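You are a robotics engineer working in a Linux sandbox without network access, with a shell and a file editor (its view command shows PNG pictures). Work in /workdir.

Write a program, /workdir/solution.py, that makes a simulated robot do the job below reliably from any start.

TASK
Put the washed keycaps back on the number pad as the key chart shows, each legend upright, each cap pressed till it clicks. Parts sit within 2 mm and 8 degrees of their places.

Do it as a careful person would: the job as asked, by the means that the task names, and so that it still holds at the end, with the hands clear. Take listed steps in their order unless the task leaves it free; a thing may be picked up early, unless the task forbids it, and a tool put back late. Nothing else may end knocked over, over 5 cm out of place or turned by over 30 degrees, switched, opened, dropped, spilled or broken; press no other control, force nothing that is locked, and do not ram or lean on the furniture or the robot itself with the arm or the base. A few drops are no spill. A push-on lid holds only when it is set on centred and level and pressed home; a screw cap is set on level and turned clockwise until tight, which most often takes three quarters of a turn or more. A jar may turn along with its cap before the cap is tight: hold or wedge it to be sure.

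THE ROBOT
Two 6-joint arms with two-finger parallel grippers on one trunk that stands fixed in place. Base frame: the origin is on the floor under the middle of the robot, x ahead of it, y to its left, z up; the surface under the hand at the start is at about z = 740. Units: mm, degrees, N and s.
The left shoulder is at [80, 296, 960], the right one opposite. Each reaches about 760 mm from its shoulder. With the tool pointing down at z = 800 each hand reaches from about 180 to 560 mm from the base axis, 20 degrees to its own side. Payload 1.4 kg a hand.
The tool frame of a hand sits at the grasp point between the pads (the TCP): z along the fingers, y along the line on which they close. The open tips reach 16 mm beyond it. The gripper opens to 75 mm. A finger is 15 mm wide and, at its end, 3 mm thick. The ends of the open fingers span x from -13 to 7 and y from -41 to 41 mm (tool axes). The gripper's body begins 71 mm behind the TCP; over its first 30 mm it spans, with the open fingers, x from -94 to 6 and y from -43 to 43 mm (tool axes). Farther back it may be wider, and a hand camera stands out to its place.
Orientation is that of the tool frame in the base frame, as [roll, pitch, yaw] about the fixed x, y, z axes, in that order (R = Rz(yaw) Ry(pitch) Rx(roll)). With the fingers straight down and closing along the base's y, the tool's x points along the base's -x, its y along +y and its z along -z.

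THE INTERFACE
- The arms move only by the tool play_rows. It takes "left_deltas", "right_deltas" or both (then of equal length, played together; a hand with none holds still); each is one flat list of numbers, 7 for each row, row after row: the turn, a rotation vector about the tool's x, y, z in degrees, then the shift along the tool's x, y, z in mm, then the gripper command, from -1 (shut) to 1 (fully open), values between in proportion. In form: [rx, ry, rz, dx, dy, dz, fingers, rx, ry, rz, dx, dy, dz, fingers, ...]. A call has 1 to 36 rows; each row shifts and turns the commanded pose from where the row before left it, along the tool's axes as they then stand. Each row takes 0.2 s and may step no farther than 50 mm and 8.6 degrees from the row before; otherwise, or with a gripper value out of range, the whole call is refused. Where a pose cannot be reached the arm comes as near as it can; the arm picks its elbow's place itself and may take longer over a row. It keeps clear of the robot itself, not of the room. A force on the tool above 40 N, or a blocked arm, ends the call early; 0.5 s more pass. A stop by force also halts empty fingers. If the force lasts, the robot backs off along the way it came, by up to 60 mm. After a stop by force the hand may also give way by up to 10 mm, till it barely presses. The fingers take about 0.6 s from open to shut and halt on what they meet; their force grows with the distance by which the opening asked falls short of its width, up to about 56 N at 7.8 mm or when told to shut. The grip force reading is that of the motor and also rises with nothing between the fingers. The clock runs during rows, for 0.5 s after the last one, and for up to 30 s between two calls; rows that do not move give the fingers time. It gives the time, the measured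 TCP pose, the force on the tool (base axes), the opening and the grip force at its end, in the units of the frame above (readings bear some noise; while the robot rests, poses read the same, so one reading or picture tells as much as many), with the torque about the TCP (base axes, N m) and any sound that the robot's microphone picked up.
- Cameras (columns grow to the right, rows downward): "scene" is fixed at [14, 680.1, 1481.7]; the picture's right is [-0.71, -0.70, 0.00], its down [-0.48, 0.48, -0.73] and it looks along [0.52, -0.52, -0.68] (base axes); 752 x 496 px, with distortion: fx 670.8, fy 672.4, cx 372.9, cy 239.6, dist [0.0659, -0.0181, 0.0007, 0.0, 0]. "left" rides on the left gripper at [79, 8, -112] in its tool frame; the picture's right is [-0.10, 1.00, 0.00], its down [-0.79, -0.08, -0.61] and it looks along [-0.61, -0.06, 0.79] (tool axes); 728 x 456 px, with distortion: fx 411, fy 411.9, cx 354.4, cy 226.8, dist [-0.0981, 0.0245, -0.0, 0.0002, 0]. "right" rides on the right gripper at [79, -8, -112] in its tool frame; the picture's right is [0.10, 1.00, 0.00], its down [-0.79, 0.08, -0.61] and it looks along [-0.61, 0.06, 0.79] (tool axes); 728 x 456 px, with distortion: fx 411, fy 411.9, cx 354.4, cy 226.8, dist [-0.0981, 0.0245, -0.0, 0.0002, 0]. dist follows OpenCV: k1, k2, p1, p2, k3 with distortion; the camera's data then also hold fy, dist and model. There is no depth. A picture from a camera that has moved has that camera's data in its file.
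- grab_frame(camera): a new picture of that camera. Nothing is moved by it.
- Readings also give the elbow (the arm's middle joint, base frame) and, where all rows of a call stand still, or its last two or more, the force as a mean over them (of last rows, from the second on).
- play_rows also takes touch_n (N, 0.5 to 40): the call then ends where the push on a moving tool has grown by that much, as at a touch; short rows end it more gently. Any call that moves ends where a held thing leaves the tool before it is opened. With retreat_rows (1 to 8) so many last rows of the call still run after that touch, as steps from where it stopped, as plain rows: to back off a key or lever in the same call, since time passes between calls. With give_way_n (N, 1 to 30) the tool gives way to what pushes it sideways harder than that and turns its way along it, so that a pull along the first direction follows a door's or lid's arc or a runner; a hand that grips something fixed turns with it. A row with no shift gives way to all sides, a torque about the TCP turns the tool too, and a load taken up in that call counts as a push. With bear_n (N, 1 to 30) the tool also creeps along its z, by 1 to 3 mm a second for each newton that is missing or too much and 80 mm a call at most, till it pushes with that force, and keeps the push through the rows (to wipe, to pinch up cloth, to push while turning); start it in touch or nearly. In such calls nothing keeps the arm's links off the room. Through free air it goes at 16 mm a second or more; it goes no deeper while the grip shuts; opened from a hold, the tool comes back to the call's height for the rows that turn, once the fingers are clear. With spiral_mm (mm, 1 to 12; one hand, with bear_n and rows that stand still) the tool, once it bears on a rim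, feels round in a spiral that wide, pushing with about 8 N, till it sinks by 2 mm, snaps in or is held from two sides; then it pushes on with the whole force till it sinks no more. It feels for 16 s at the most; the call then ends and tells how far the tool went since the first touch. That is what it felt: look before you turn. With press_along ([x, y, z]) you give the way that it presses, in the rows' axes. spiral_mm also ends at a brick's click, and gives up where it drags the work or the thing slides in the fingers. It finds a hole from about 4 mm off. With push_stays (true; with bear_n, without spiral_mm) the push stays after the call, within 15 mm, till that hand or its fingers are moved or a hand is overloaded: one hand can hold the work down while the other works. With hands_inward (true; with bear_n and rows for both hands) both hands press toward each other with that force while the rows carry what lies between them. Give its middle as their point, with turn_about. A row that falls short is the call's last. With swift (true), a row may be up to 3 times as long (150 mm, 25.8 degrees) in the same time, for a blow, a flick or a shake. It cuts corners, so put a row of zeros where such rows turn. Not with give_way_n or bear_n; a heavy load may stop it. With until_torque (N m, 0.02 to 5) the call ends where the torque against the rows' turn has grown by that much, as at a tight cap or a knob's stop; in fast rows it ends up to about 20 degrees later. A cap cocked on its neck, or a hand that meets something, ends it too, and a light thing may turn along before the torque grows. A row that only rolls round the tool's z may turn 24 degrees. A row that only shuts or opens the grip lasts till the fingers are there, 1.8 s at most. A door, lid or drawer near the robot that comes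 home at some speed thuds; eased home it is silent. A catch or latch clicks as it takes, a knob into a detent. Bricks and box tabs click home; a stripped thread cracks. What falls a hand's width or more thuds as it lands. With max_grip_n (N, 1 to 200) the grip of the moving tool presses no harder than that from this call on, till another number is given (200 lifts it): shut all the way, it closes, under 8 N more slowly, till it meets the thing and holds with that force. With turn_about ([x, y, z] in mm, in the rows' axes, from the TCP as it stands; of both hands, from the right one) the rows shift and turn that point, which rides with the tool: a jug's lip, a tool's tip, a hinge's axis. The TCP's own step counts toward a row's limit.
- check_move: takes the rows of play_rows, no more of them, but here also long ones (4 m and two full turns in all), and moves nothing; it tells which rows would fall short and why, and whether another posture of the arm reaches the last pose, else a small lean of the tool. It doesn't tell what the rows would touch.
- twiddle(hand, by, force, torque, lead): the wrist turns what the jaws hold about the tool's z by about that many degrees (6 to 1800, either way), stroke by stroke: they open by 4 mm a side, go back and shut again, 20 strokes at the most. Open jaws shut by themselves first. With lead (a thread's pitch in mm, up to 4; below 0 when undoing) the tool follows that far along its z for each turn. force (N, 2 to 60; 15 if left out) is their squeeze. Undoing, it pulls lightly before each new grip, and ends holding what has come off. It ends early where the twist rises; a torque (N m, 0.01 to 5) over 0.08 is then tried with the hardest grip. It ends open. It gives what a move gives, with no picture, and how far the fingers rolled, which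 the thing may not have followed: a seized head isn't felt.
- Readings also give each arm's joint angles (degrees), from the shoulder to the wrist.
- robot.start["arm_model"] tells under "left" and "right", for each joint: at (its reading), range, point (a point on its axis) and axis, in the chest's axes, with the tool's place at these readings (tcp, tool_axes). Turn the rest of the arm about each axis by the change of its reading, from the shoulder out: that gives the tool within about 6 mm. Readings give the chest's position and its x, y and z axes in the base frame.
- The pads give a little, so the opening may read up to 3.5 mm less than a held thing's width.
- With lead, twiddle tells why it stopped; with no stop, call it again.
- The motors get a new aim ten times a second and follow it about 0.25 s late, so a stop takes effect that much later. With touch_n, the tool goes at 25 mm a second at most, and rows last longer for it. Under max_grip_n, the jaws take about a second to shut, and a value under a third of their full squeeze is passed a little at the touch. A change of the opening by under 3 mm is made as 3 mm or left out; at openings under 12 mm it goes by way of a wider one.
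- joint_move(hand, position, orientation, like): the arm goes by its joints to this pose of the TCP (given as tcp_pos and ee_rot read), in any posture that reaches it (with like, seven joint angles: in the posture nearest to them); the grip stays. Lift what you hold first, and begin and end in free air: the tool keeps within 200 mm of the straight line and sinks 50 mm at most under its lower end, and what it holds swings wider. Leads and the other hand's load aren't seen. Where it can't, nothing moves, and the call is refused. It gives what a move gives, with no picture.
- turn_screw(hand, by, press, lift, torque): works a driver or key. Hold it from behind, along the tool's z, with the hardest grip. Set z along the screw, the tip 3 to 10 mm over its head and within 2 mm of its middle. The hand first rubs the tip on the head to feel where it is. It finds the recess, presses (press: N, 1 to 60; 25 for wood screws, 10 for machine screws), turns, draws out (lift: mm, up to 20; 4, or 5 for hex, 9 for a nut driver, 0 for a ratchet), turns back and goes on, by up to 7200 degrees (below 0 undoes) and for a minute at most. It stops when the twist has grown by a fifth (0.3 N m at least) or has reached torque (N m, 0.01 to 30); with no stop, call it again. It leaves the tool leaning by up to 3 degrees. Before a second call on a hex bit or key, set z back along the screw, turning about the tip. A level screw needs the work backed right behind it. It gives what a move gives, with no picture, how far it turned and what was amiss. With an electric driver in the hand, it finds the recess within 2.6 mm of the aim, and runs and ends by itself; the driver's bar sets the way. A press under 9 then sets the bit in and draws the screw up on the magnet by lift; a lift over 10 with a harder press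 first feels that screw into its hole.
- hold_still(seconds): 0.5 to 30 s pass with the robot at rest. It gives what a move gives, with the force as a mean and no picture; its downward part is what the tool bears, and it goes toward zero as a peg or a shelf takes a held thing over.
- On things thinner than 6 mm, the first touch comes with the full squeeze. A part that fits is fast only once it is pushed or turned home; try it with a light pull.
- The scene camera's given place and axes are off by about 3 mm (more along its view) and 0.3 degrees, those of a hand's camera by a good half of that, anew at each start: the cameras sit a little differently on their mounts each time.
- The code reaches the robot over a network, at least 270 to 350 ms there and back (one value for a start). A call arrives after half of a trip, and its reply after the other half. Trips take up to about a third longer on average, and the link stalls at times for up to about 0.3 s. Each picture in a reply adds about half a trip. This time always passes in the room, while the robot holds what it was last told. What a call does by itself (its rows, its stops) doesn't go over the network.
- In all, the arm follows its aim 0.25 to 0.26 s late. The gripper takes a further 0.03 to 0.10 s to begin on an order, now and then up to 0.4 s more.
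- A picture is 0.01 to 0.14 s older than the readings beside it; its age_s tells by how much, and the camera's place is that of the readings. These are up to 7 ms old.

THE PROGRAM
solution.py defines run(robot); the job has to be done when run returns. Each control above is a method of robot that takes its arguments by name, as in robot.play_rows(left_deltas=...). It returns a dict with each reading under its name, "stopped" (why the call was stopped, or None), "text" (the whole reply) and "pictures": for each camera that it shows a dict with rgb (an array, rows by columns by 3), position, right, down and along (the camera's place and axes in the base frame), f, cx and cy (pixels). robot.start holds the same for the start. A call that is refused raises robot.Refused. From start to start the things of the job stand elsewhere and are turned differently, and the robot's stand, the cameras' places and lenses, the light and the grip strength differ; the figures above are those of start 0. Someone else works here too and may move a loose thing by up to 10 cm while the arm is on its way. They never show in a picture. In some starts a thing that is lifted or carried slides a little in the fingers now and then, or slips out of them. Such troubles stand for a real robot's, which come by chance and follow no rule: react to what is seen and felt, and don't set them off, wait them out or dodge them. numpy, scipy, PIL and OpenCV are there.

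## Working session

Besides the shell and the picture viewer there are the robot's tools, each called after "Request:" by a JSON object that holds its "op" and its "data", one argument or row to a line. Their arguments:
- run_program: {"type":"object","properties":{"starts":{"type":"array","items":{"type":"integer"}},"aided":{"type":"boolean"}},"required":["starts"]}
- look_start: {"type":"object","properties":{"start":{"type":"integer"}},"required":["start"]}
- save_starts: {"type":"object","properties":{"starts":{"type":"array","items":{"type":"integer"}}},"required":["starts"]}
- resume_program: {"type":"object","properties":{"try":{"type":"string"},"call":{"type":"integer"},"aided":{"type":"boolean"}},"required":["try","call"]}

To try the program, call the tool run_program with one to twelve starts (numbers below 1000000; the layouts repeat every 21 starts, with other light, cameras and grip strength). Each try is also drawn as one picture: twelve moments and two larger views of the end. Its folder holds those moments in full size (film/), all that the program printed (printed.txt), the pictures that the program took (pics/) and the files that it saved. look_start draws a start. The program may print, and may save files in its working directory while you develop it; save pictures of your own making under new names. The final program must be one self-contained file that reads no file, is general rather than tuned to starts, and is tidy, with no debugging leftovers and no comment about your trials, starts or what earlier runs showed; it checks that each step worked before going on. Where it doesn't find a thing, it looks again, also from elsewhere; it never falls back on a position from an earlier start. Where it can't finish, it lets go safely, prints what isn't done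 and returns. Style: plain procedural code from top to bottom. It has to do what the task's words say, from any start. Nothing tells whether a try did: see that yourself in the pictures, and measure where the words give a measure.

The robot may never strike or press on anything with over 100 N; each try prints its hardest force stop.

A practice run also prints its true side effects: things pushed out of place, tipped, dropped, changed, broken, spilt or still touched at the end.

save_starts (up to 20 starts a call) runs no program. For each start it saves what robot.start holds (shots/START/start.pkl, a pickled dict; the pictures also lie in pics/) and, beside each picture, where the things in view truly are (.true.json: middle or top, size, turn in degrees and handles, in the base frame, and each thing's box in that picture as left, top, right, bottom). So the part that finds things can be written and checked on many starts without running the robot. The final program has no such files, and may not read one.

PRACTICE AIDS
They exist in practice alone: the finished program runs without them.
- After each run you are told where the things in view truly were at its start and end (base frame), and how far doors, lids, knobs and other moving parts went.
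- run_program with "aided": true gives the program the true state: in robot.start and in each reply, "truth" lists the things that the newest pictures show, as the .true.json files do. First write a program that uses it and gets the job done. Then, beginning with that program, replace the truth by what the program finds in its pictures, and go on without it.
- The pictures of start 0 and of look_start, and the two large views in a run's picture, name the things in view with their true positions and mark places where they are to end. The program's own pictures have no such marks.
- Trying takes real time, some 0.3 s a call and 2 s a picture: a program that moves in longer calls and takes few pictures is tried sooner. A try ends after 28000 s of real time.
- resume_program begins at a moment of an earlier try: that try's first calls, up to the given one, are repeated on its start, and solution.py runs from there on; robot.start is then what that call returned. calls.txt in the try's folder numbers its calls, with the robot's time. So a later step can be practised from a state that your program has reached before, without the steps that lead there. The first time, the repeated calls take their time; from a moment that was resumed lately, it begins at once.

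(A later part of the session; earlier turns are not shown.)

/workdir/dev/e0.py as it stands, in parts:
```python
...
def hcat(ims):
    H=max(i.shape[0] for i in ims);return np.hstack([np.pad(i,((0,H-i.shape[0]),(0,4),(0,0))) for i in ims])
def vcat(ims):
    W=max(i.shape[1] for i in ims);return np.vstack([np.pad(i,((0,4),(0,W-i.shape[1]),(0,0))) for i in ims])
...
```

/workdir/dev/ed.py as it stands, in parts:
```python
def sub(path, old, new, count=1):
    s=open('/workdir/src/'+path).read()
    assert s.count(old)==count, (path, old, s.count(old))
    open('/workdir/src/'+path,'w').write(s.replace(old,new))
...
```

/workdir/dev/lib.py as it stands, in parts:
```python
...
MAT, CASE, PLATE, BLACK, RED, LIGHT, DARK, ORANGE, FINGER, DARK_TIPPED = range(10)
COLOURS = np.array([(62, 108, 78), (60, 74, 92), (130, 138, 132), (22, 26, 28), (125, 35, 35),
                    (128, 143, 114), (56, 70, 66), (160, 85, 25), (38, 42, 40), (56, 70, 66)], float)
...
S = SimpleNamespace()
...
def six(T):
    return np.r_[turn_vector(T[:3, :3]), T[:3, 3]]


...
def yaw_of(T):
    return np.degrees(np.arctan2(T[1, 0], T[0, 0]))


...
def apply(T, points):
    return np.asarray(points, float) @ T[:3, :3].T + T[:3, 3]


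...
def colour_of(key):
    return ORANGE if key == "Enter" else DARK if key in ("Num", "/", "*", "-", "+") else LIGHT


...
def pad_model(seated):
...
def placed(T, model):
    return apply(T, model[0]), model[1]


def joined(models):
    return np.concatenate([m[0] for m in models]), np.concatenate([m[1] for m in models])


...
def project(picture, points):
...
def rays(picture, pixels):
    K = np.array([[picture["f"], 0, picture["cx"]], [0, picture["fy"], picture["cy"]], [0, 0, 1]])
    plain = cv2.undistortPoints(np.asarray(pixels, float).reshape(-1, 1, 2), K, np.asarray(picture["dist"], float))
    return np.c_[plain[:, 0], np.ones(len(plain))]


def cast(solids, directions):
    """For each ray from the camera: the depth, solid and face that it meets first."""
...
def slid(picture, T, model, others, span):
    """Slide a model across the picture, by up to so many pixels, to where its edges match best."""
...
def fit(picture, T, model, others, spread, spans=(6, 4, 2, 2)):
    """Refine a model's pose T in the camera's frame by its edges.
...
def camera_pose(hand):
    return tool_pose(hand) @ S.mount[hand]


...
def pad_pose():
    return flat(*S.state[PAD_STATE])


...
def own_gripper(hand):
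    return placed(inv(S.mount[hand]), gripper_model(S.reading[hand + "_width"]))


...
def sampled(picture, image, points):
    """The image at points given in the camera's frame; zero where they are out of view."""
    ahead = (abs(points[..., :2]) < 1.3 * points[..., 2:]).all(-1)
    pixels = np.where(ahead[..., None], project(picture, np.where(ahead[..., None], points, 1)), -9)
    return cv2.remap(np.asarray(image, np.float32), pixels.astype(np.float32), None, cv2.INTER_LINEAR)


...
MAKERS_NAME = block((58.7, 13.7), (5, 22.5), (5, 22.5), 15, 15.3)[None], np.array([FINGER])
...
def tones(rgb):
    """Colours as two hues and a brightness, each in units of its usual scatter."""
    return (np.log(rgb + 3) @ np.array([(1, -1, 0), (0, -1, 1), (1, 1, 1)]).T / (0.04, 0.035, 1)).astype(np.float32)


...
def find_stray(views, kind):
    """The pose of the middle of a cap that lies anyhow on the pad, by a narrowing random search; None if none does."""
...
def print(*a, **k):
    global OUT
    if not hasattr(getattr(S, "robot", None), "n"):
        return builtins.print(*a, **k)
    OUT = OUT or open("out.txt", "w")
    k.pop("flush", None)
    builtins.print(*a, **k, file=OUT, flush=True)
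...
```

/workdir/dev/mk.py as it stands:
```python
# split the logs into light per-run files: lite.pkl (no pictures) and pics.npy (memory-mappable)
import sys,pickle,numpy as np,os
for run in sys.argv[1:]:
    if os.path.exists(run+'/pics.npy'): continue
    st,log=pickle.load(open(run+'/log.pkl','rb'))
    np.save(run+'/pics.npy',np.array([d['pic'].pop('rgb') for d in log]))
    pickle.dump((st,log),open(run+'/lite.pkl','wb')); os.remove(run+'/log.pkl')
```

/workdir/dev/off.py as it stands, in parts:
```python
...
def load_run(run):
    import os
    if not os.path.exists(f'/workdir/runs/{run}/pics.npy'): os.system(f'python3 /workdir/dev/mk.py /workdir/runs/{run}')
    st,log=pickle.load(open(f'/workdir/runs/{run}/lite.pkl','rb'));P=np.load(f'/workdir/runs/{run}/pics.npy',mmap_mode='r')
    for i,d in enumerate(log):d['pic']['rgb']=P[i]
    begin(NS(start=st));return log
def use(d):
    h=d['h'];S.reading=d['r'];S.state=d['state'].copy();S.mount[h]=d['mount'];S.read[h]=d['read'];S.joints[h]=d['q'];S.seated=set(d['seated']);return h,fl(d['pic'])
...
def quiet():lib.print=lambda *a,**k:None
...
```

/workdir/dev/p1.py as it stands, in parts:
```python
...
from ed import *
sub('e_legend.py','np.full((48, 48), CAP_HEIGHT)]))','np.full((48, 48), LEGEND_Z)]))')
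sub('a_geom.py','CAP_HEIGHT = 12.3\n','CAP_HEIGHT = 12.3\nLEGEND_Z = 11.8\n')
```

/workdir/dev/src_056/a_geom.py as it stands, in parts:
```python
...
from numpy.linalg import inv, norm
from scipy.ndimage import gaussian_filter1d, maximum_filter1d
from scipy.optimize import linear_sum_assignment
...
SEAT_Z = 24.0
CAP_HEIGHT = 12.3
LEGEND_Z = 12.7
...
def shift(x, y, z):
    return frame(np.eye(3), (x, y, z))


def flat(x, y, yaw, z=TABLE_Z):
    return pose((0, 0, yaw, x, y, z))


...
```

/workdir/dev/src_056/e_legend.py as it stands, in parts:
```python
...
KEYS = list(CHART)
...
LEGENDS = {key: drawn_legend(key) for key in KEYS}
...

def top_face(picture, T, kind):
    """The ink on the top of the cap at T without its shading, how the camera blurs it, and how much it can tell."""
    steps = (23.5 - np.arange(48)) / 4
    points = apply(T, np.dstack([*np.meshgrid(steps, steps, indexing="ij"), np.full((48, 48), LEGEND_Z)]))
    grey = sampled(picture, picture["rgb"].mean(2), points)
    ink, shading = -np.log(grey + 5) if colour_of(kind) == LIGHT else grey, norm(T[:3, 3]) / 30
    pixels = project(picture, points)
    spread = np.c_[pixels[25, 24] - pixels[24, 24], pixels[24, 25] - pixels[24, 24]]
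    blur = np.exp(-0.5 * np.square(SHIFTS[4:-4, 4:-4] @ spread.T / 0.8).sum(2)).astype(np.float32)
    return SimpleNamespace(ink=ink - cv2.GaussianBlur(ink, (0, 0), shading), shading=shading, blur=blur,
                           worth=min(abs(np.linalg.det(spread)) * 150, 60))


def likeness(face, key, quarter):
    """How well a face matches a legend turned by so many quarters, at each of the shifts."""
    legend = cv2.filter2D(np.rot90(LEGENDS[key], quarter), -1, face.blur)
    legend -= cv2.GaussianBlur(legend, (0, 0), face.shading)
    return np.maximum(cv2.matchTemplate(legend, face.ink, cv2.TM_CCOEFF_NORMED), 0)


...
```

View /workdir/dev/v.png

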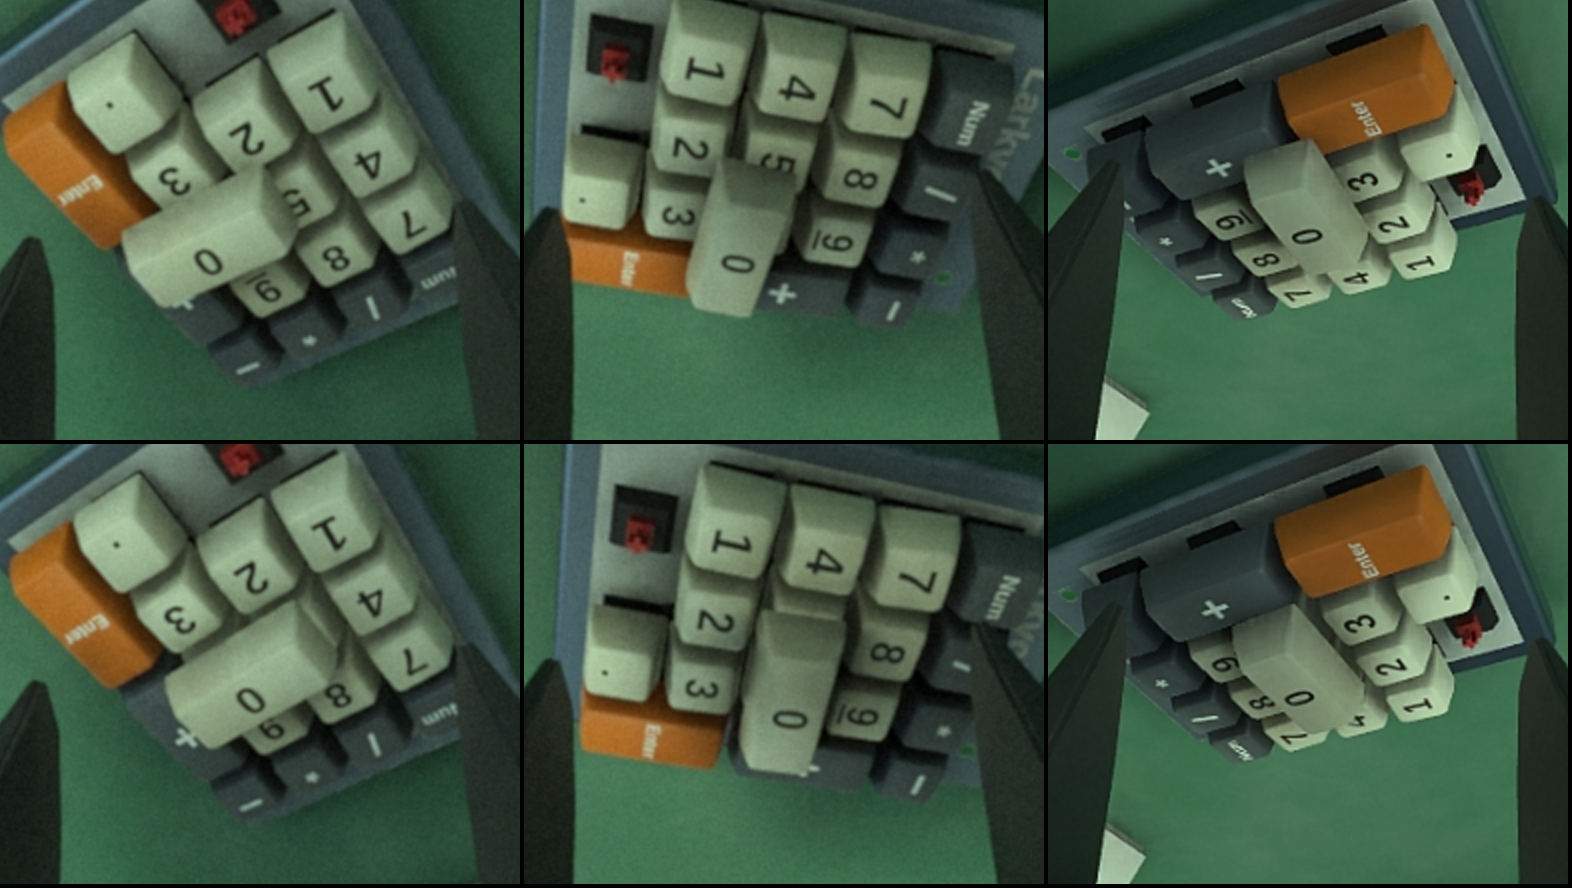

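```bash
cd /workdir; for f in runs/0[3-5]*/out.txt; do if grep -q DROPPED $f; then m=$(grep -c MISHAP $f); grep DROPPED $f | sed "s#^#$(dirname $f | sed 's/runs\///') m$m#" | cut -c1-130; fi; done; echo; for n in $(seq 30 59); do c=$(ls -d runs/0${n}_* 2>/dev/null | wc -l); e=$(cat runs/0${n}_*/out.txt 2>/dev/null | grep -c "  SEATED"); echo -n "$n:$c/$e "; done; cat dev/r2.py; cat dev/r3.py; sed -n 80,194p src/b_edges.py
```

```text
032_start1 m4   DROPPED - [([582.0, -7.0, 748.0], -84.0, 102, [738.0, 758.0])]
032_start1 m4   DROPPED * [([429.0, 120.0, 746.0], -89.0, 0, [740.0, 752.0])]
032_start1 m4   DROPPED / [([561.0, 109.0, 771.0], -88.0, 0, [765.0, 778.0])]
032_start1 m4   DROPPED Num [([531.0, 98.0, 767.0], -40.0, 125, [754.0, 781.0])]
032_start1 m4   DROPPED None []
032_start1 m4   DROPPED None []
032_start1 m4   DROPPED None []
032_start1 m4   DROPPED None []
032_start1 m4   DROPPED None []
032_start1 m4   DROPPED None []
032_start1 m4   DROPPED None []
032_start12 m4   DROPPED - [([532.0, 51.0, 769.0], -86.0, 48, [758.0, 781.0])]
032_start12 m4   DROPPED * [([429.0, 68.0, 746.0], -91.0, 0, [740.0, 752.0])]
032_start12 m4   DROPPED / [([551.0, 55.0, 773.0], 58.0, 62, [761.0, 784.0])]
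032_start12 m4   DROPPED Num [([532.0, 50.0, 766.0], -51.0, 152, [755.0, 778.0])]
032_start12 m4   DROPPED None []
032_start12 m4   DROPPED None []
032_start12 m4   DROPPED None []
032_start12 m4   DROPPED None []
032_start12 m4   DROPPED None []
032_start12 m4   DROPPED None []
032_start12 m4   DROPPED None []
032_start2 m3   DROPPED - [([523.0, 59.0, 771.0], -90.0, 0, [765.0, 778.0])]
032_start2 m3   DROPPED * [([433.0, 55.0, 748.0], -96.0, 102, [738.0, 758.0])]
032_start2 m3   DROPPED / [([552.0, 68.0, 766.0], -41.0, 152, [755.0, 778.0])]
032_start2 m3   DROPPED None []
032_start2 m3   DROPPED None []
032_start3 m3   DROPPED - [([525.0, 70.0, 768.0], -106.0, 61, [756.0, 780.0])]
032_start3 m3   DROPPED None []
032_start3 m3   DROPPED * [([429.0, 73.0, 746.0], -90.0, 0, [740.0, 752.0])]
032_start3 m3   DROPPED / [([550.0, 68.0, 767.0], 140.0, 122, [754.0, 781.0])]
032_start3 m3   DROPPED None []
032_start5 m3   DROPPED - [([533.0, 69.0, 769.0], -58.0, 45, [756.0, 783.0])]
032_start5 m3   DROPPED * [([428.0, 71.0, 746.0], -89.0, 0, [740.0, 752.0])]
032_start5 m3   DROPPED / [([553.0, 59.0, 768.0], 90.0, 62, [757.0, 779.0])]
032_start5 m3   DROPPED None []
032_start5 m3   DROPPED None []
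032_start5 m3   DROPPED None []
032_start5 m3   DROPPED None []
032_start5 m3   DROPPED None []
032_start5 m3   DROPPED None []
032_start5 m3   DROPPED None []
032_start5 m3   DROPPED None []
032_start5 m3   DROPPED None []
032_start5 m3   DROPPED None []
032_start5 m3   DROPPED None []
032_start5 m3   DROPPED None []
032_start5 m3   DROPPED None []
032_start5 m3   DROPPED None []
032_start6 m3   DROPPED - [([549.0, 128.0, 767.0], 157.0, 65, [756.0, 778.0])]
032_start6 m3   DROPPED / [([338.0, 91.0, 746.0], -29.0, 180, [740.0, 752.0])]
032_start8 m3   DROPPED - [([510.0, 149.0, 768.0], -72.0, 92, [756.0, 781.0])]
032_start8 m3   DROPPED None []
032_start8 m3   DROPPED * [([428.0, 173.0, 746.0], -90.0, 0, [740.0, 752.0])]
032_start8 m3   DROPPED / [([532.0, 149.0, 766.0], 145.0, 149, [755.0, 778.0])]
032_start9 m3   DROPPED - [([495.0, 43.0, 771.0], -94.0, 145, [759.0, 782.0])]
032_start9 m3   DROPPED * [([384.0, 10.0, 748.0], -4.0, 102, [738.0, 758.0])]
032_start9 m3   DROPPED / [([583.0, 65.0, 762.0], 60.0, 180, [756.0, 768.0])]
033_start17 m0   DROPPED 5 [([417.0, 31.0, 746.0], -177.0, 0, [740.0, 752.0])]
045_start10 m0   DROPPED 7 [([450.0, 3.0, 746.0], -104.0, 0, [740.0, 752.0])]
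045_start10 m0   DROPPED None []
049_start1 m5   DROPPED - [([486.0, 105.0, 764.0], 8.0, 158, [755.0, 774.0])]
049_start1 m5   DROPPED None []
049_start1 m5   DROPPED * [([431.0, 121.0, 746.0], -90.0, 0, [740.0, 752.0])]
049_start1 m5   DROPPED / [([561.0, 109.0, 771.0], -92.0, 0, [765.0, 778.0])]
049_start1 m5   DROPPED Num [([542.0, 101.0, 773.0], -43.0, 67, [761.0, 785.0])]
049_start1 m5   DROPPED + [([496.0, 102.0, 768.0], -93.0, 52, [756.0, 779.0])]
049_start1 m5   DROPPED None []
049_start1 m5   DROPPED None []
049_start1 m5   DROPPED None []
049_start1 m5   DROPPED None []
049_start1 m5   DROPPED None []
049_start1 m5   DROPPED None []
049_start1 m5   DROPPED None []
049_start1 m5   DROPPED None []
049_start1 m5   DROPPED None []
049_start1 m5   DROPPED None []
049_start1 m5   DROPPED None []
049_start1 m5   DROPPED None []
049_start1 m5   DROPPED None []
049_start10 m1   DROPPED - [([506.0, 17.0, 765.0], -107.0, 148, [755.0, 775.0])]
049_start10 m1   DROPPED None []
049_start10 m1   DROPPED None []
049_start10 m1   DROPPED None []
049_start16 m3   DROPPED - [([470.0, 57.0, 762.0], 41.0, 0, [756.0, 768.0])]
049_start16 m3   DROPPED None []
049_start16 m3   DROPPED None []
049_start16 m3   DROPPED None []
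049_start16 m3   DROPPED None []
049_start16 m3   DROPPED None []
049_start16 m3   DROPPED None []
049_start16 m3   DROPPED None []
049_start16 m3   DROPPED None []
049_start16 m3   DROPPED None []
049_start16 m3   DROPPED None []
049_start16 m3   DROPPED None []
049_start16 m3   DROPPED None []
049_start16 m3   DROPPED None []
049_start16 m3   DROPPED None []
049_start16 m3   DROPPED * [([427.0, 74.0, 746.0], -90.0, 0, [740.0, 752.0])]
049_start16 m3   DROPPED / [([553.0, 61.0, 768.0], 92.0, 61, [756.0, 780.0])]
049_start16 m3   DROPPED None []
049_start19 m4   DROPPED - [([586.0, -84.0, 746.0], 130.0, 0, [740.0, 752.0])]
049_start19 m4   DROPPED * [([429.0, 71.0, 746.0], -90.0, 0, [740.0, 752.0])]
049_start19 m4   DROPPED / [([550.0, 70.0, 768.0], 0.0, 128, [754.0, 782.0])]
049_start19 m4   DROPPED None []
049_start19 m4   DROPPED 9 [([508.0, 27.0, 769.0], -105.0, 75, [756.0, 783.0])]
049_start19 m4   DROPPED None []
049_start19 m4   DROPPED None []
049_start19 m4   DROPPED None []
049_start19 m4   DROPPED None []
049_start19 m4   DROPPED None []
049_start19 m4   DROPPED None []
049_start19 m4   DROPPED None []
049_start19 m4   DROPPED None []
049_start19 m4   DROPPED None []
049_start19 m4   DROPPED None []
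049_start19 m4   DROPPED None []
049_start19 m4   DROPPED None []
049_start3 m3   DROPPED - [([558.0, 90.0, 767.0], -164.0, 66, [756.0, 778.0])]
049_start3 m3   DROPPED None []
049_start3 m3   DROPPED None []
049_start3 m3   DROPPED 9 [([410.0, 73.0, 746.0], -91.0, 0, [740.0, 752.0])]
049_start3 m3   DROPPED 9 [([530.0, 48.0, 768.0], -7.0, 126, [754.0, 782.0])]
049_start3 m3   DROPPED None []
049_start3 m3   DROPPED None []
049_start3 m3   DROPPED None []
049_start3 m3   DROPPED None []
049_start3 m3   DROPPED 8 [([540.0, 67.0, 768.0], -3.0, 61, [756.0, 780.0])]
049_start3 m3   DROPPED None []
049_start3 m3   DROPPED None []
049_start3 m3   DROPPED None []
049_start3 m3   DROPPED None []
049_start7 m5   DROPPED - [([532.0, 168.0, 769.0], -82.0, 48, [758.0, 781.0])]
049_start7 m5   DROPPED None []
049_start7 m5   DROPPED None []
049_start7 m5   DROPPED None []
049_start7 m5   DROPPED * [([530.0, 167.0, 767.0], -55.0, 128, [754.0, 781.0])]
049_start7 m5   DROPPED / [([546.0, 167.0, 769.0], 91.0, 53, [756.0, 782.0])]
049_start7 m5   DROPPED Num [([534.0, 177.0, 768.0], -93.0, 62, [756.0, 780.0])]
049_start7 m5   DROPPED + [([501.0, 148.0, 769.0], -101.0, 62, [756.0, 781.0])]
049_start7 m5   DROPPED None []
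050_start26 m0   DROPPED Num [([511.0, 138.0, 746.0], 92.0, 180, [740.0, 752.0])]
051_start1 m5   DROPPED - [([492.0, 106.0, 767.0], -7.0, 147, [754.0, 779.0])]
051_start1 m5   DROPPED * [([429.0, 125.0, 746.0], -91.0, 0, [740.0, 752.0])]
051_start1 m5   DROPPED / [([561.0, 109.0, 771.0], -94.0, 0, [765.0, 778.0])]
051_start1 m5   DROPPED Num [([531.0, 96.0, 769.0], -40.0, 125, [757.0, 781.0])]
051_start1 m5   DROPPED + [([500.0, 99.0, 769.0], 84.0, 101, [759.0, 779.0])]
051_start10 m5   DROPPED - [([525.0, 31.0, 767.0], -77.0, 60, [756.0, 779.0])]
051_start10 m5   DROPPED * [([427.0, 71.0, 746.0], -89.0, 0, [740.0, 752.0])]
051_start10 m5   DROPPED / [([531.0, 52.0, 768.0], -95.0, 125, [754.0, 782.0])]
051_start10 m5   DROPPED None []
051_start10 m5   DROPPED 9 [([525.0, 22.0, 783.0], -92.0, 0, [776.0, 789.0])]
051_start10 m5   DROPPED 8 [([487.0, 86.0, 764.0], -112.0, 102, [754.0, 774.0])]
051_start16 m5   DROPPED - [([475.0, 55.0, 762.0], -94.0, 180, [756.0, 769.0])]
051_start16 m5   DROPPED * [([428.0, 75.0, 746.0], -90.0, 0, [740.0, 752.0])]
051_start16 m5   DROPPED / [([551.0, 68.0, 768.0], 77.0, 105, [754.0, 782.0])]
051_start16 m5   DROPPED Num [([535.0, 49.0, 769.0], -33.0, 73, [756.0, 782.0])]
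051_start16 m5   DROPPED + [([514.0, 36.0, 766.0], -93.0, 14, [756.0, 777.0])]
051_start19 m5   DROPPED - [([545.0, 8.0, 762.0], 120.0, 180, [756.0, 768.0])]
051_start19 m5   DROPPED * [([429.0, 71.0, 746.0], -91.0, 0, [740.0, 752.0])]
051_start19 m5   DROPPED / [([555.0, 68.0, 771.0], 86.0, 32, [761.0, 781.0])]
051_start19 m5   DROPPED Num [([528.0, 70.0, 769.0], 8.0, 55, [756.0, 781.0])]
051_start19 m5   DROPPED + [([515.0, 40.0, 767.0], -97.0, 2, [760.0, 774.0])]
051_start3 m5   DROPPED - [([551.0, 70.0, 769.0], -86.0, 47, [758.0, 781.0])]
051_start3 m5   DROPPED * [([428.0, 71.0, 746.0], -90.0, 0, [740.0, 752.0])]
051_start3 m5   DROPPED / [([558.0, 68.0, 769.0], -94.0, 42, [756.0, 781.0])]
051_start3 m5   DROPPED Num [([532.0, 67.0, 767.0], -38.0, 129, [754.0, 781.0])]
051_start3 m5   DROPPED + [([533.0, 65.0, 767.0], -91.0, 34, [756.0, 777.0])]
051_start7 m5   DROPPED - [([520.0, 170.0, 769.0], 10.0, 50, [756.0, 782.0])]
051_start7 m5   DROPPED * [([512.0, 150.0, 767.0], -134.0, 164, [757.0, 776.0])]
051_start7 m5   DROPPED / [([608.0, 181.0, 748.0], 3.0, 102, [738.0, 758.0])]
051_start7 m5   DROPPED 9 [([523.0, 140.0, 771.0], -91.0, 0, [765.0, 778.0])]
051_start7 m5   DROPPED / [([499.0, 250.0, 748.0], -139.0, 102, [738.0, 758.0])]
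052_start43 m0   DROPPED 6 [([515.0, 118.0, 767.0], 108.0, 129, [754.0, 781.0])]
052_start43 m0   DROPPED None []
052_start43 m0   DROPPED 3 [([446.0, 10.0, 746.0], -72.0, 0, [740.0, 752.0])]
052_start43 m0   DROPPED 0 [([480.0, -74.0, 746.0], 119.0, 180, [740.0, 752.0])]
059_start60 m0   DROPPED 1 [([507.0, 76.0, 770.0], -93.0, 0, [763.0, 776.0])]
059_start60 m0   DROPPED 0 [([520.0, 38.0, 783.0], -94.0, 0, [776.0, 789.0])]
059_start60 m0   DROPPED None []
059_start61 m0   DROPPED / [([562.0, 59.0, 771.0], -93.0, 0, [765.0, 778.0])]
059_start68 m0   DROPPED 7 [([544.0, 76.0, 768.0], -91.0, 0, [762.0, 775.0])]

30:1/0 31:8/0 32:8/19 33:12/200 34:1/0 35:12/204 36:1/0 37:1/0 38:1/0 39:1/0 40:1/0 41:1/0 42:1/0 43:1/0 44:1/0 45:12/204 46:1/0 47:1/1 48:3/50 49:6/15 50:12/204 51:6/30 52:12/203 53:1/1 54:1/2 55:1/1 56:12/0 57:12/0 58:12/0 59:12/203 STOP_AFTER = 5
MAX_CALLS = 600
real_run = run
def run(robot):
    rng = np.random.default_rng(int(abs(robot.start["left_tcp_pos"][0] * 1000 + robot.start["right_tcp_pos"][1] * 10)) + 7)
    MISHAPS.extend([(0, rng.uniform(-70, -10), rng.uniform(5, 50), rng.uniform(0, 10)), (1, -130, 30, 25), (2, rng.uniform(-6, 6), rng.uniform(-6, 6), -5), (3, rng.uniform(-20, 0), rng.uniform(-25, 0), 0), (4, rng.uniform(-40, 0), rng.uniform(0, 40), 0)])
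    try:
        begin(Counted(robot))
        for hand in HANDS:
            calibrate(hand, developed(robot.start["pictures"][hand]))
        survey()
        work()
        clear_hands()
        builtins.print("END", len(S.seated), S.silent, dict((k, v) for k, v in S.tries.items() if not isinstance(k, tuple) and v > 2))
    except Exception:
        import traceback
        builtins.print("END CRASH", len(S.seated), traceback.format_exc()[-700:].replace("\n", " | "))
    finally:
        dump()
STOP_AFTER = 8
def run(robot):
    restore_at(robot, "052_start35", 285)
    try:
        work()
    finally:
        dump()
    builtins.print("END", len(S.seated))

def placed(T, model):
    return apply(T, model[0]), model[1]


def joined(models):
    return np.concatenate([m[0] for m in models]), np.concatenate([m[1] for m in models])


# ---------------------------------------------------------------- fitting models to a picture

def contrast(a, b):
    """The direction of the change of colour from b to a; against the mat, without what shading would give."""
    change, other = COLOURS[a] - COLOURS[b], a + b - MAT
    if MAT in (a, b) and other != FINGER:
        shaded = COLOURS[MAT if other in (LIGHT, ORANGE) else other]
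        part = 1 if other in (LIGHT, ORANGE, DARK_TIPPED) else 0.85
        change = change - part * shaded * (change @ shaded) / (shaded @ shaded)
    return change / max(norm(change), 1)


CONTRAST = np.array([[contrast(a, b) for b in range(len(COLOURS))] for a in range(len(COLOURS))])


def project(picture, points):
    x, y = points[..., 0] / points[..., 2], points[..., 1] / points[..., 2]
    k1, k2, p1, p2, k3 = picture["dist"]
    r = x * x + y * y
    return np.stack([picture["f"] * (x * k + 2 * p1 * x * y + p2 * (r + 2 * x * x)) + picture["cx"],
                     picture["fy"] * (y * k + p1 * (r + 2 * y * y) + 2 * p2 * x * y) + picture["cy"]], -1)


def rays(picture, pixels):
    K = np.array([[picture["f"], 0, picture["cx"]], [0, picture["fy"], picture["cy"]], [0, 0, 1]])
    plain = cv2.undistortPoints(np.asarray(pixels, float).reshape(-1, 1, 2), K, np.asarray(picture["dist"], float))
    return np.c_[plain[:, 0], np.ones(len(plain))]


def cast(solids, directions):
    """For each ray from the camera: the depth, solid and face that it meets first."""
    a, b, c = (solids[:, FACES[:, i]] for i in range(3))
    normals = np.cross(b - a, c - a)
    normals *= np.sign((normals * (a - solids.mean(1)[:, None])).sum(2))[..., None]
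    offsets = (normals * a).sum(2)
    outline = solids[..., :2] / np.maximum(solids[..., 2:], 1)
    depth, solid, face = np.full(len(directions), 1e9), np.full(len(directions), -1), np.zeros(len(directions), int)
    x, y = directions[:, 0], directions[:, 1]
    for i, (low, high) in enumerate(zip(outline.min(1), outline.max(1))):
        k = np.nonzero((x >= low[0]) & (x <= high[0]) & (y >= low[1]) & (y <= high[1]))[0]
        slope = directions[k] @ normals[i].T
        t = offsets[i] / np.where(abs(slope) < 1e-9, 1e-9, slope)
        entry = np.where(slope < 0, t, 0)
        first = entry.max(1)
        hit = (first < np.where(slope >= 0, t, 1e9).min(1)) & (first < depth[k])
        depth[k[hit]], solid[k[hit]], face[k[hit]] = first[hit], i, entry.argmax(1)[hit]
    return depth, solid, face


def edge_points(picture, scene, count, spacing=3.0):
    """Points on the visible edges of the scene's first solids, their normals, and the change of colour across."""
    solids, colours = scene
    starts, ends = (solids[:count, EDGES[:, i]].reshape(-1, 3) for i in range(2))
    across = ends / ends[:, 2:] - starts / starts[:, 2:]
    length = norm(across, axis=1) * picture["f"] * (np.minimum(starts[:, 2], ends[:, 2]) > 20)
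    n = np.clip((length - 2) // spacing, 0, 150).astype(int)
    edge = np.repeat(np.arange(len(n)), n)
    part = (np.arange(len(edge)) - np.repeat(np.cumsum(n) - n, n) + 1) / (n[edge] + 1)
    points = starts[edge] + (ends - starts)[edge] * part[:, None]
    normals = across[edge][:, [1, 0, 2]] * (-1, 1, 0) / norm(across[edge], axis=1)[:, None]
    directions, pixels = points / points[:, 2:], project(picture, points)
    size = np.array(picture["rgb"].shape[1::-1])
    inside = ((pixels > 4) & (pixels < size - 5) & (abs(directions[:, :2]) < 1.2)).all(1)
    points, normals, directions = points[inside], normals[inside], directions[inside]
    probes = [directions + normals * offset / picture["f"] for offset in (0, 0.3, -0.3, 1.6, -1.6)]
    depth, solid, _ = (a.reshape(5, -1) for a in cast(solids, np.vstack(probes)))
    seen = np.r_[colours, MAT][solid]
    good = (depth[0] > points[:, 2] - 0.3) & (seen[1] == seen[3]) & (seen[2] == seen[4]) & (seen[1] != seen[2])
    return points[good], normals[good], CONTRAST[seen[1], seen[2]][good]


def find_edges(picture, points, normals, change, span):
    """Search across each model edge for the picture's edge: its place, direction and weight."""
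    pixels = project(picture, points)
    normals = project(picture, points + normals * 0.01) - pixels
    normals /= norm(normals, axis=1)[:, None]
    steps = np.arange(-span - 2, span + 2.01, 0.25)
    line = (pixels[:, None] + normals[:, None] * steps[:, None]).astype(np.float32)
    values = cv2.remap(picture["rgb"], line[..., 0], line[..., 1], cv2.INTER_CUBIC, borderMode=cv2.BORDER_REPLICATE)
    profile = np.einsum("nsc,nc->ns", values, change)
    slope = gaussian_filter1d(profile, 2.5, axis=1, order=1) * 4
    i, k = np.arange(len(slope)), 8 + (slope * np.exp(-0.5 * (steps / (1.5 * span)) ** 2))[:, 8:-8].argmax(1)
    for _ in range(2):
        k = k + np.where(slope[i, k + 1] > slope[i, k], 1, np.where(slope[i, k - 1] > slope[i, k], -1, 0))
    before, peak, after = slope[i, k - 1], slope[i, k], slope[i, k + 1]
    offset = steps[k] + np.clip(0.5 * (before - after) / np.minimum(before - 2 * peak + after, -1e-6), -1, 1) / 4
    weight = np.minimum(peak / 10, 1) * ((peak > 2.5) & (peak >= before) & (peak >= after))
    return pixels + normals * offset[:, None], normals, weight


def slid(picture, T, model, others, span):
    """Slide a model across the picture, by up to so many pixels, to where its edges match best."""
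    points, normals, change = edge_points(picture, joined([placed(T, model)] + others), len(model[0]), 5.0)
    if len(points) < 10:
        return T
    smooth = cv2.GaussianBlur(picture["rgb"], (0, 0), 1.2)
    steps = np.arange(-span, span + 0.1, 1.5)
    moves = np.dstack(np.meshgrid(steps, steps)).reshape(-1, 2)
    pixels = project(picture, points)[:, None] + moves
    ahead, behind = (cv2.remap(smooth, (pixels + side * normals[:, None, :2]).astype(np.float32), None,
                               cv2.INTER_LINEAR, borderMode=cv2.BORDER_REPLICATE) for side in (1.5, -1.5))
    match = np.tanh(np.einsum("nsc,nc->ns", ahead - behind, change) / 25).mean(0)
    return shift(*moves[match.argmax()] * points[:, 2].mean() / picture["f"], 0) @ T
```

```bash
cd /workdir; cp -r src dev/src_059; cat > dev/zb.py <<'EOF'
import sys; sys.path.insert(0,'dev')
from off import *
import lib
quiet()
lib.true_of_key=lambda k:[]
def view(d):
    h,p=use(d);S.pad_found=True;S.mislaid=None;S.doubt=np.eye(45);S.caps=[]
    front=[own_gripper(h)];model=pad_model(S.seated);T=inv(camera_pose(h))@pad_pose()
    S.pad_seen=fit(p,slid(p,T,model,front,30),model,front,(3,3,3,8,8,8)).T
    return h,p
def signs(hand,picture,kind,ref):
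    seen = tones(cv2.GaussianBlur(picture["rgb"], (0, 0), 0.7))
    models = [placed(S.pad_seen, pad_model(S.seated)), placed(S.pad_seen, MAKERS_NAME), own_gripper(hand)]
    solids, colours = joined(models)
    directions=rays(picture, np.indices(seen.shape[:2])[::-1].reshape(2, -1).T)
    depth, solid, _ = cast(solids, directions)
    drawn, due = np.r_[colours, MAT][solid].reshape(seen.shape[:2]), np.zeros_like(seen)
    for colour in np.unique(drawn):
        due[drawn == colour] = np.median(seen[drawn == colour], axis=0)
    if ref is not None:
        pale=drawn==LIGHT
        points=apply(ref.T@inv(S.pad_seen),(directions*depth[:,None])[pale.ravel()])
        shown=cast(ref.solids,points/points[:,2:])[0]>points[:,2]-1
        before=tones(sampled(ref.picture,ref.picture['rgb'],points[None])[0]) if len(points)<32000 else tones(np.vstack([sampled(ref.picture,ref.picture['rgb'],q[None])[0] for q in np.array_split(points,8)]))
        b=before[:,2]-np.median((before-seen[pale])[shown,2])
        due[pale,2]=np.where(shown,b,np.minimum(seen[pale,2],due[pale,2]))
    mean = cv2.GaussianBlur(due, (0, 0), 1.2)
    scatter = 1 + cv2.GaussianBlur(due ** 2, (0, 0), 1.2) - mean ** 2
    odds = (seen - mean) ** 2 / scatter + np.log(scatter) - (seen - tones(0.85 * COLOURS[colour_of(kind)])) ** 2
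    wide = cv2.morphologyEx(picture["things"].astype(np.uint8), cv2.MORPH_OPEN, np.ones((55, 55), np.uint8)) > 0
    odds = np.clip(odds.sum(2) / 4, -1, 1) * ~((drawn == FINGER) | (drawn == MAT) & wide)
    return SimpleNamespace(picture=picture, T=S.pad_seen, signs=np.dstack([odds, depth.reshape(drawn.shape)]),due=due,seen=seen)
def show(v,what='odds'):
    c=project(v.picture,apply(v.T,(0,0,36))).round().astype(int);y=max(c[1]-110,0)
    o=v.signs[...,0] if what=='odds' else (getattr(v,what)[...,2]-13)/3
    im=np.dstack([np.clip(-o,0,1),np.clip(v.picture['rgb'].mean(2)/500,0,1),np.clip(o,0,1)]) if what=='odds' else np.dstack([np.clip(o/2+.5,0,1)]*3)
    return cv2.resize((im*255).astype('u1')[y:y+220,c[0]-130:c[0]+130],None,fx=2,fy=2)
if __name__=='__main__':
    log=load_run('059_start60')
    k=[i for i,d in enumerate(log) if len(d['seated'])==16][0];print(log[k]['call'])
    h,p=view(log[k]);ref=NS(picture=p,T=S.pad_seen,solids=joined([placed(S.pad_seen,pad_model(S.seated)),own_gripper(h)])[0])
    rows=[]
    for r in (None,ref):
        V=[signs(*view(d),'0',r) for d in log if d['call'] in (663,665,668,694,696,699)]
        for vs in (V[:1],V[:3],V[3:4],V[3:]):
            find_stray(vs,'0');print(S.support[0],six(S.support[1]),S.support[1][:3,2],yaw_of(S.support[1]))
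        rows.append(hcat([show(v) for v in V[3:]]))
    rows.append(hcat([show(v,'due') for v in V[3:]]))
    cv2.imwrite('dev/v.png',vcat(rows))
EOF
time python dev/zb.py
```

```text
620
399.29401183500437 [-110.2   115.5   -31.86   -7.05  -23.6    28.6 ] [ 0.47 -0.07 -0.88] -93.39846729573655
245.16173143854127 [-108.    117.94  -12.82  -10.81  -20.69   31.12] [ 0.35  0.11 -0.93] -93.59737182862371
264.19948065405146 [ -6.76 147.87 -41.73   9.37 -14.72  25.62] [ 0.45 -0.48 -0.76] -167.3807633401871
133.67706965179855 [  -0.4  -164.49   55.96   -0.22  -10.27   34.52] [-0.1  -0.61 -0.79] 177.72976483956333
487.32835079683696 [ -2.48 119.67 -19.85   1.08 -16.08  33.65] [ 0.85 -0.23 -0.48] -161.8351558569757
253.11679342080663 [-98.81 120.48 -36.68  -8.9  -21.    30.61] [ 0.53 -0.12 -0.84] -101.59019433452708
427.07970539790904 [152.4    3.46  32.78   5.71 -10.45  31.93] [ 0.4  -0.39 -0.83] 7.926398547827931
194.57149743599683 [151.55   1.71  32.33   3.46  -9.4   34.05] [ 0.39 -0.41 -0.82] 6.768369980533175
real	0m10.732s
user	0m12.859s
sys	0m0.465s
```

View /workdir/dev/v.png

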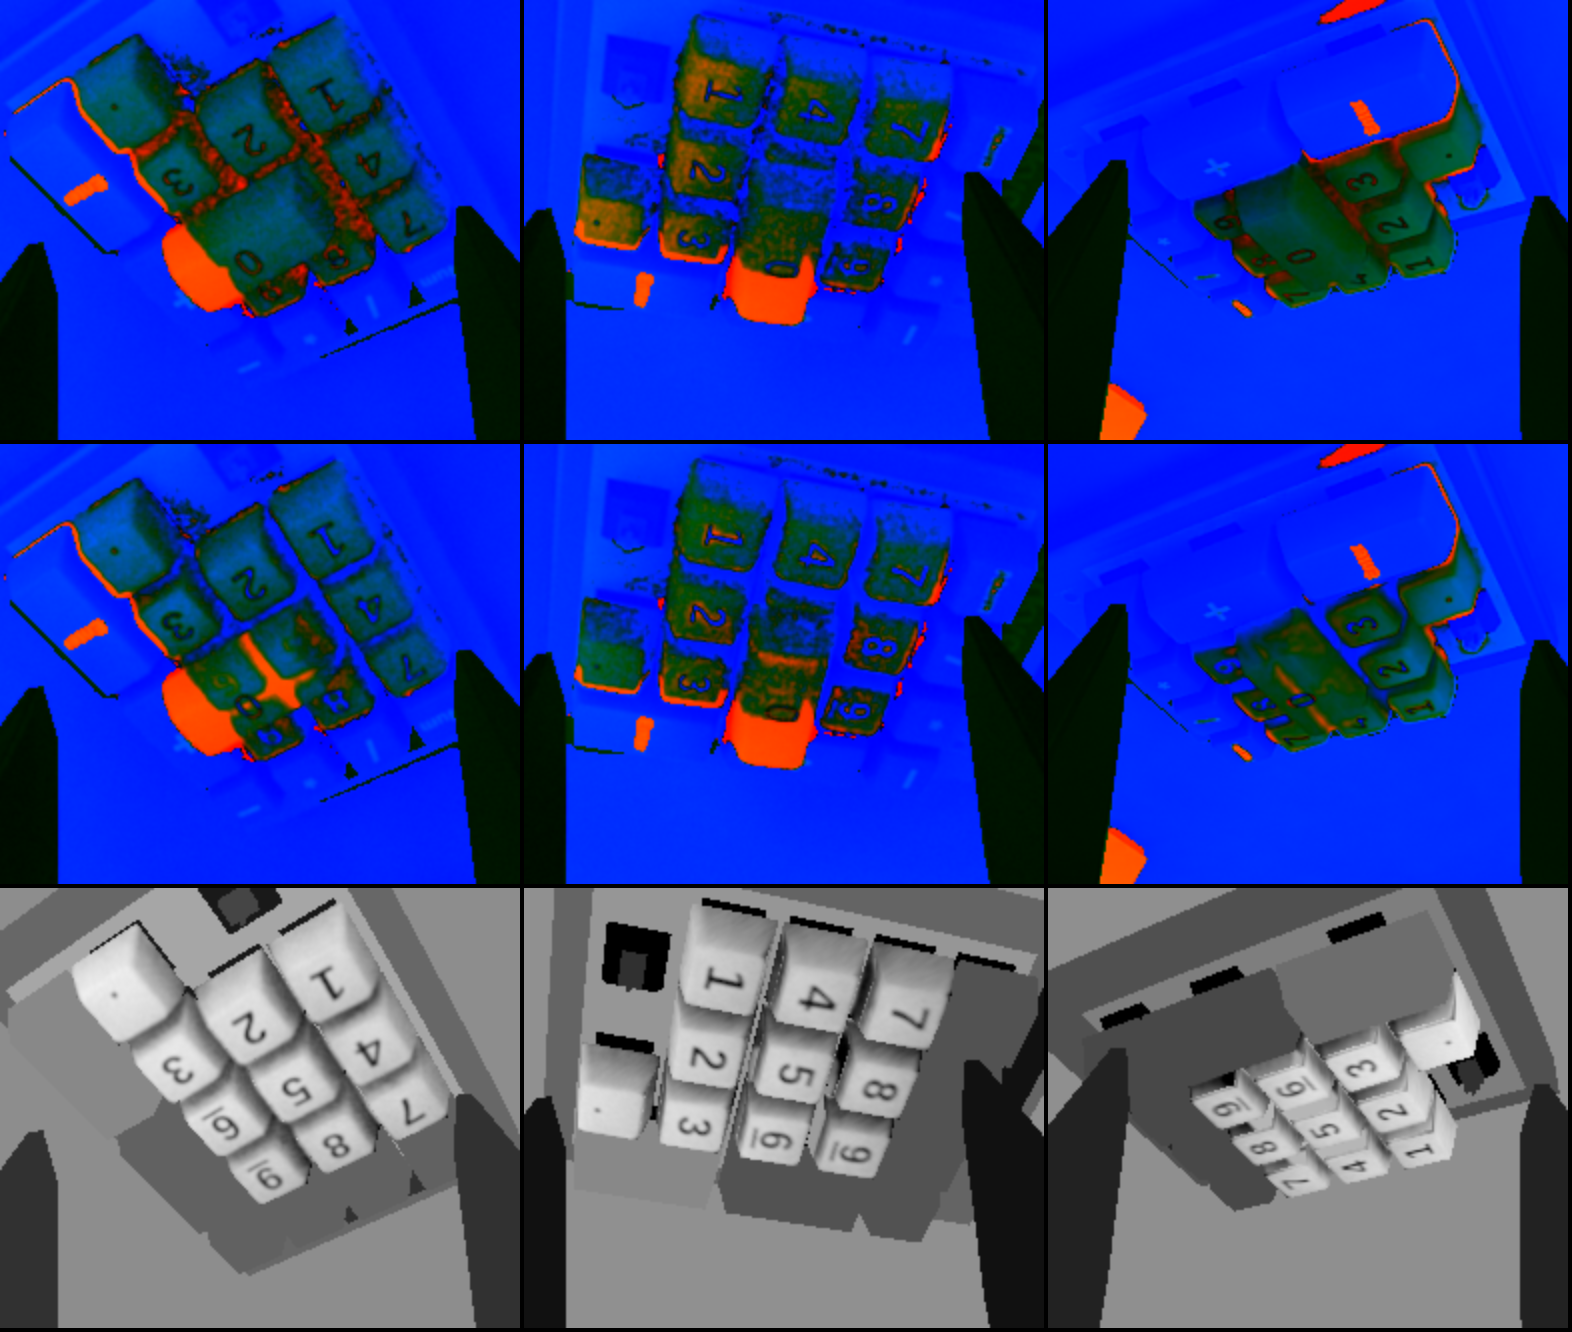

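```bash
cd /workdir; python - <<'EOF'
import sys; sys.path.insert(0,'dev')
from ed import *
sub('e_legend.py','''def top_face(picture, T, kind):
    """The ink on the top of the cap at T without its shading, how the camera blurs it, and how much it can tell."""
    steps = (23.5 - np.arange(48)) / 4
    points = apply(T, np.dstack([*np.meshgrid(steps, steps, indexing="ij"), np.full((48, 48), LEGEND_Z)]))
''','''def top_face(picture, T, kind, half=24):
    """The ink on the top of the cap at T without its shading, how the camera blurs it, and how much it can tell."""
    steps = (half - 0.5 - np.arange(2 * half)) / 4
    points = apply(T, np.dstack(np.meshgrid(steps, steps, LEGEND_Z, indexing="ij")))
''')
sub('e_legend.py','''    spread = np.c_[pixels[25, 24] - pixels[24, 24], pixels[24, 25] - pixels[24, 24]]
''','''    spread = (pixels[[half + 1, half], [half, half + 1]] - pixels[half, half]).T
''')
sub('e_legend.py','''def likeness(face, key, quarter):
    """How well a face matches a legend turned by so many quarters, at each of the shifts."""
    legend = cv2.filter2D(np.rot90(LEGENDS[key], quarter), -1, face.blur)
    legend -= cv2.GaussianBlur(legend, (0, 0), face.shading)
    return np.maximum(cv2.matchTemplate(legend, face.ink, cv2.TM_CCOEFF_NORMED), 0)
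''','''def as_shown(face, legend):
    """A drawn legend as it would look on this face."""
    legend = cv2.filter2D(legend, -1, face.blur)
    return legend - cv2.GaussianBlur(legend, (0, 0), face.shading)


def likeness(face, key, quarter):
    """How well a face matches a legend turned by so many quarters, at each of the shifts."""
    legend = as_shown(face, np.rot90(LEGENDS[key], quarter))
    return np.maximum(cv2.matchTemplate(legend, face.ink, cv2.TM_CCOEFF_NORMED), 0)
''')
s=open('/workdir/src/f_world.py').read()
s=s.rstrip('\n')+'''


def find_on_keys(views, key):
    """The pose of the middle of a cap that stands on top of the seated keys, by its legend; None if it does not."""
    level, half, options = SEAT_Z + CAP_HEIGHT, 220, []
    faces = [top_face(view.picture, view.T @ shift(0, 0, level), key, half) for view in views]
    for yaw in range(0, 360, 8):
        legend = cv2.warpAffine(LEGENDS[key], cv2.getRotationMatrix2D((35.5, 35.5), yaw, 1), (72, 72))
        matches = [cv2.matchTemplate(face.ink, as_shown(face, legend)[12:-12, 12:-12], cv2.TM_CCOEFF_NORMED)
                   for face in faces]
        match = np.mean([maximum_filter(match, 5) for match in matches], axis=0)
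        place = (half - 24 - np.array(divmod(match.argmax(), len(match)))) / 4
        options.append((match.max(), flat(*place, yaw, level + CAP_HEIGHT / 2)))
    match, T = max(options, key=lambda option: option[0])
    print("  on keys", len(views), key, "match %.2f" % match, T[:2, 3], "yaw %.0f" % yaw_of(T))  #DEV
    S.support = match, T  #DEV
    return T if match > 0.7 else None


'''
open('/workdir/src/f_world.py','w').write(s)
sub('a_geom.py','gaussian_filter1d, maximum_filter1d','gaussian_filter1d, maximum_filter, maximum_filter1d')
EOF
bash dev/build.sh dev/r1.py; cat > dev/zc.py <<'EOF'
import sys; sys.path.insert(0,'dev')
from zb import *
log=load_run('059_start60')
V=[]
for d in log:
    if d['call'] in (663,665,668,694,696,699):
        h,p=view(d);V.append(NS(picture=p,T=S.pad_seen))
t=time.time()
for vs in (V[:1],V[:2],V[:3],V[3:4],V[3:5],V[3:]):
    find_on_keys(vs,'0');print(len(vs),'%.2f'%S.support[0],S.support[1][:3,3],yaw_of(S.support[1]),time.time()-t)
for k in KEYS:
    o=[]
    for vs in (V[:1],V[:2],V[:3],V[3:]):
        find_on_keys(vs,k);o.append(S.support[0])
    print(k,np.array(o))
EOF
python dev/zc.py
```

```text
1 0.93 [-4.25 -9.5  42.45] 176.0 0.27681851387023926
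2 0.92 [-4.25 -9.5  42.45] 176.0 0.8432776927947998
3 0.91 [-4.25 -9.5  42.45] 176.0 1.6298141479492188
1 0.96 [ 0.5  -2.75 42.45] -176.00000000000003 1.8893213272094727
2 0.94 [ 0.5  -3.   42.45] -176.00000000000003 2.413442611694336
3 0.93 [ 0.5  -3.   42.45] -176.00000000000003 3.2307755947113037
Num [0.75 0.6  0.54 0.48]
/ [0.94 0.61 0.54 0.48]
* [0.94 0.63 0.55 0.52]
- [0.94 0.65 0.53 0.53]
7 [0.77 0.55 0.53 0.54]
8 [0.7  0.7  0.69 0.71]
9 [0.7  0.65 0.62 0.63]
+ [0.64 0.49 0.45 0.43]
4 [0.85 0.5  0.49 0.48]
5 [0.69 0.62 0.6  0.62]
6 [0.64 0.62 0.6  0.61]
1 [0.84 0.54 0.52 0.54]
2 [0.84 0.58 0.55 0.56]
3 [0.77 0.63 0.63 0.65]
Enter [0.87 0.64 0.55 0.5 ]
0 [0.93 0.92 0.91 0.93]
. [0.75 0.53 0.37 0.45]
```

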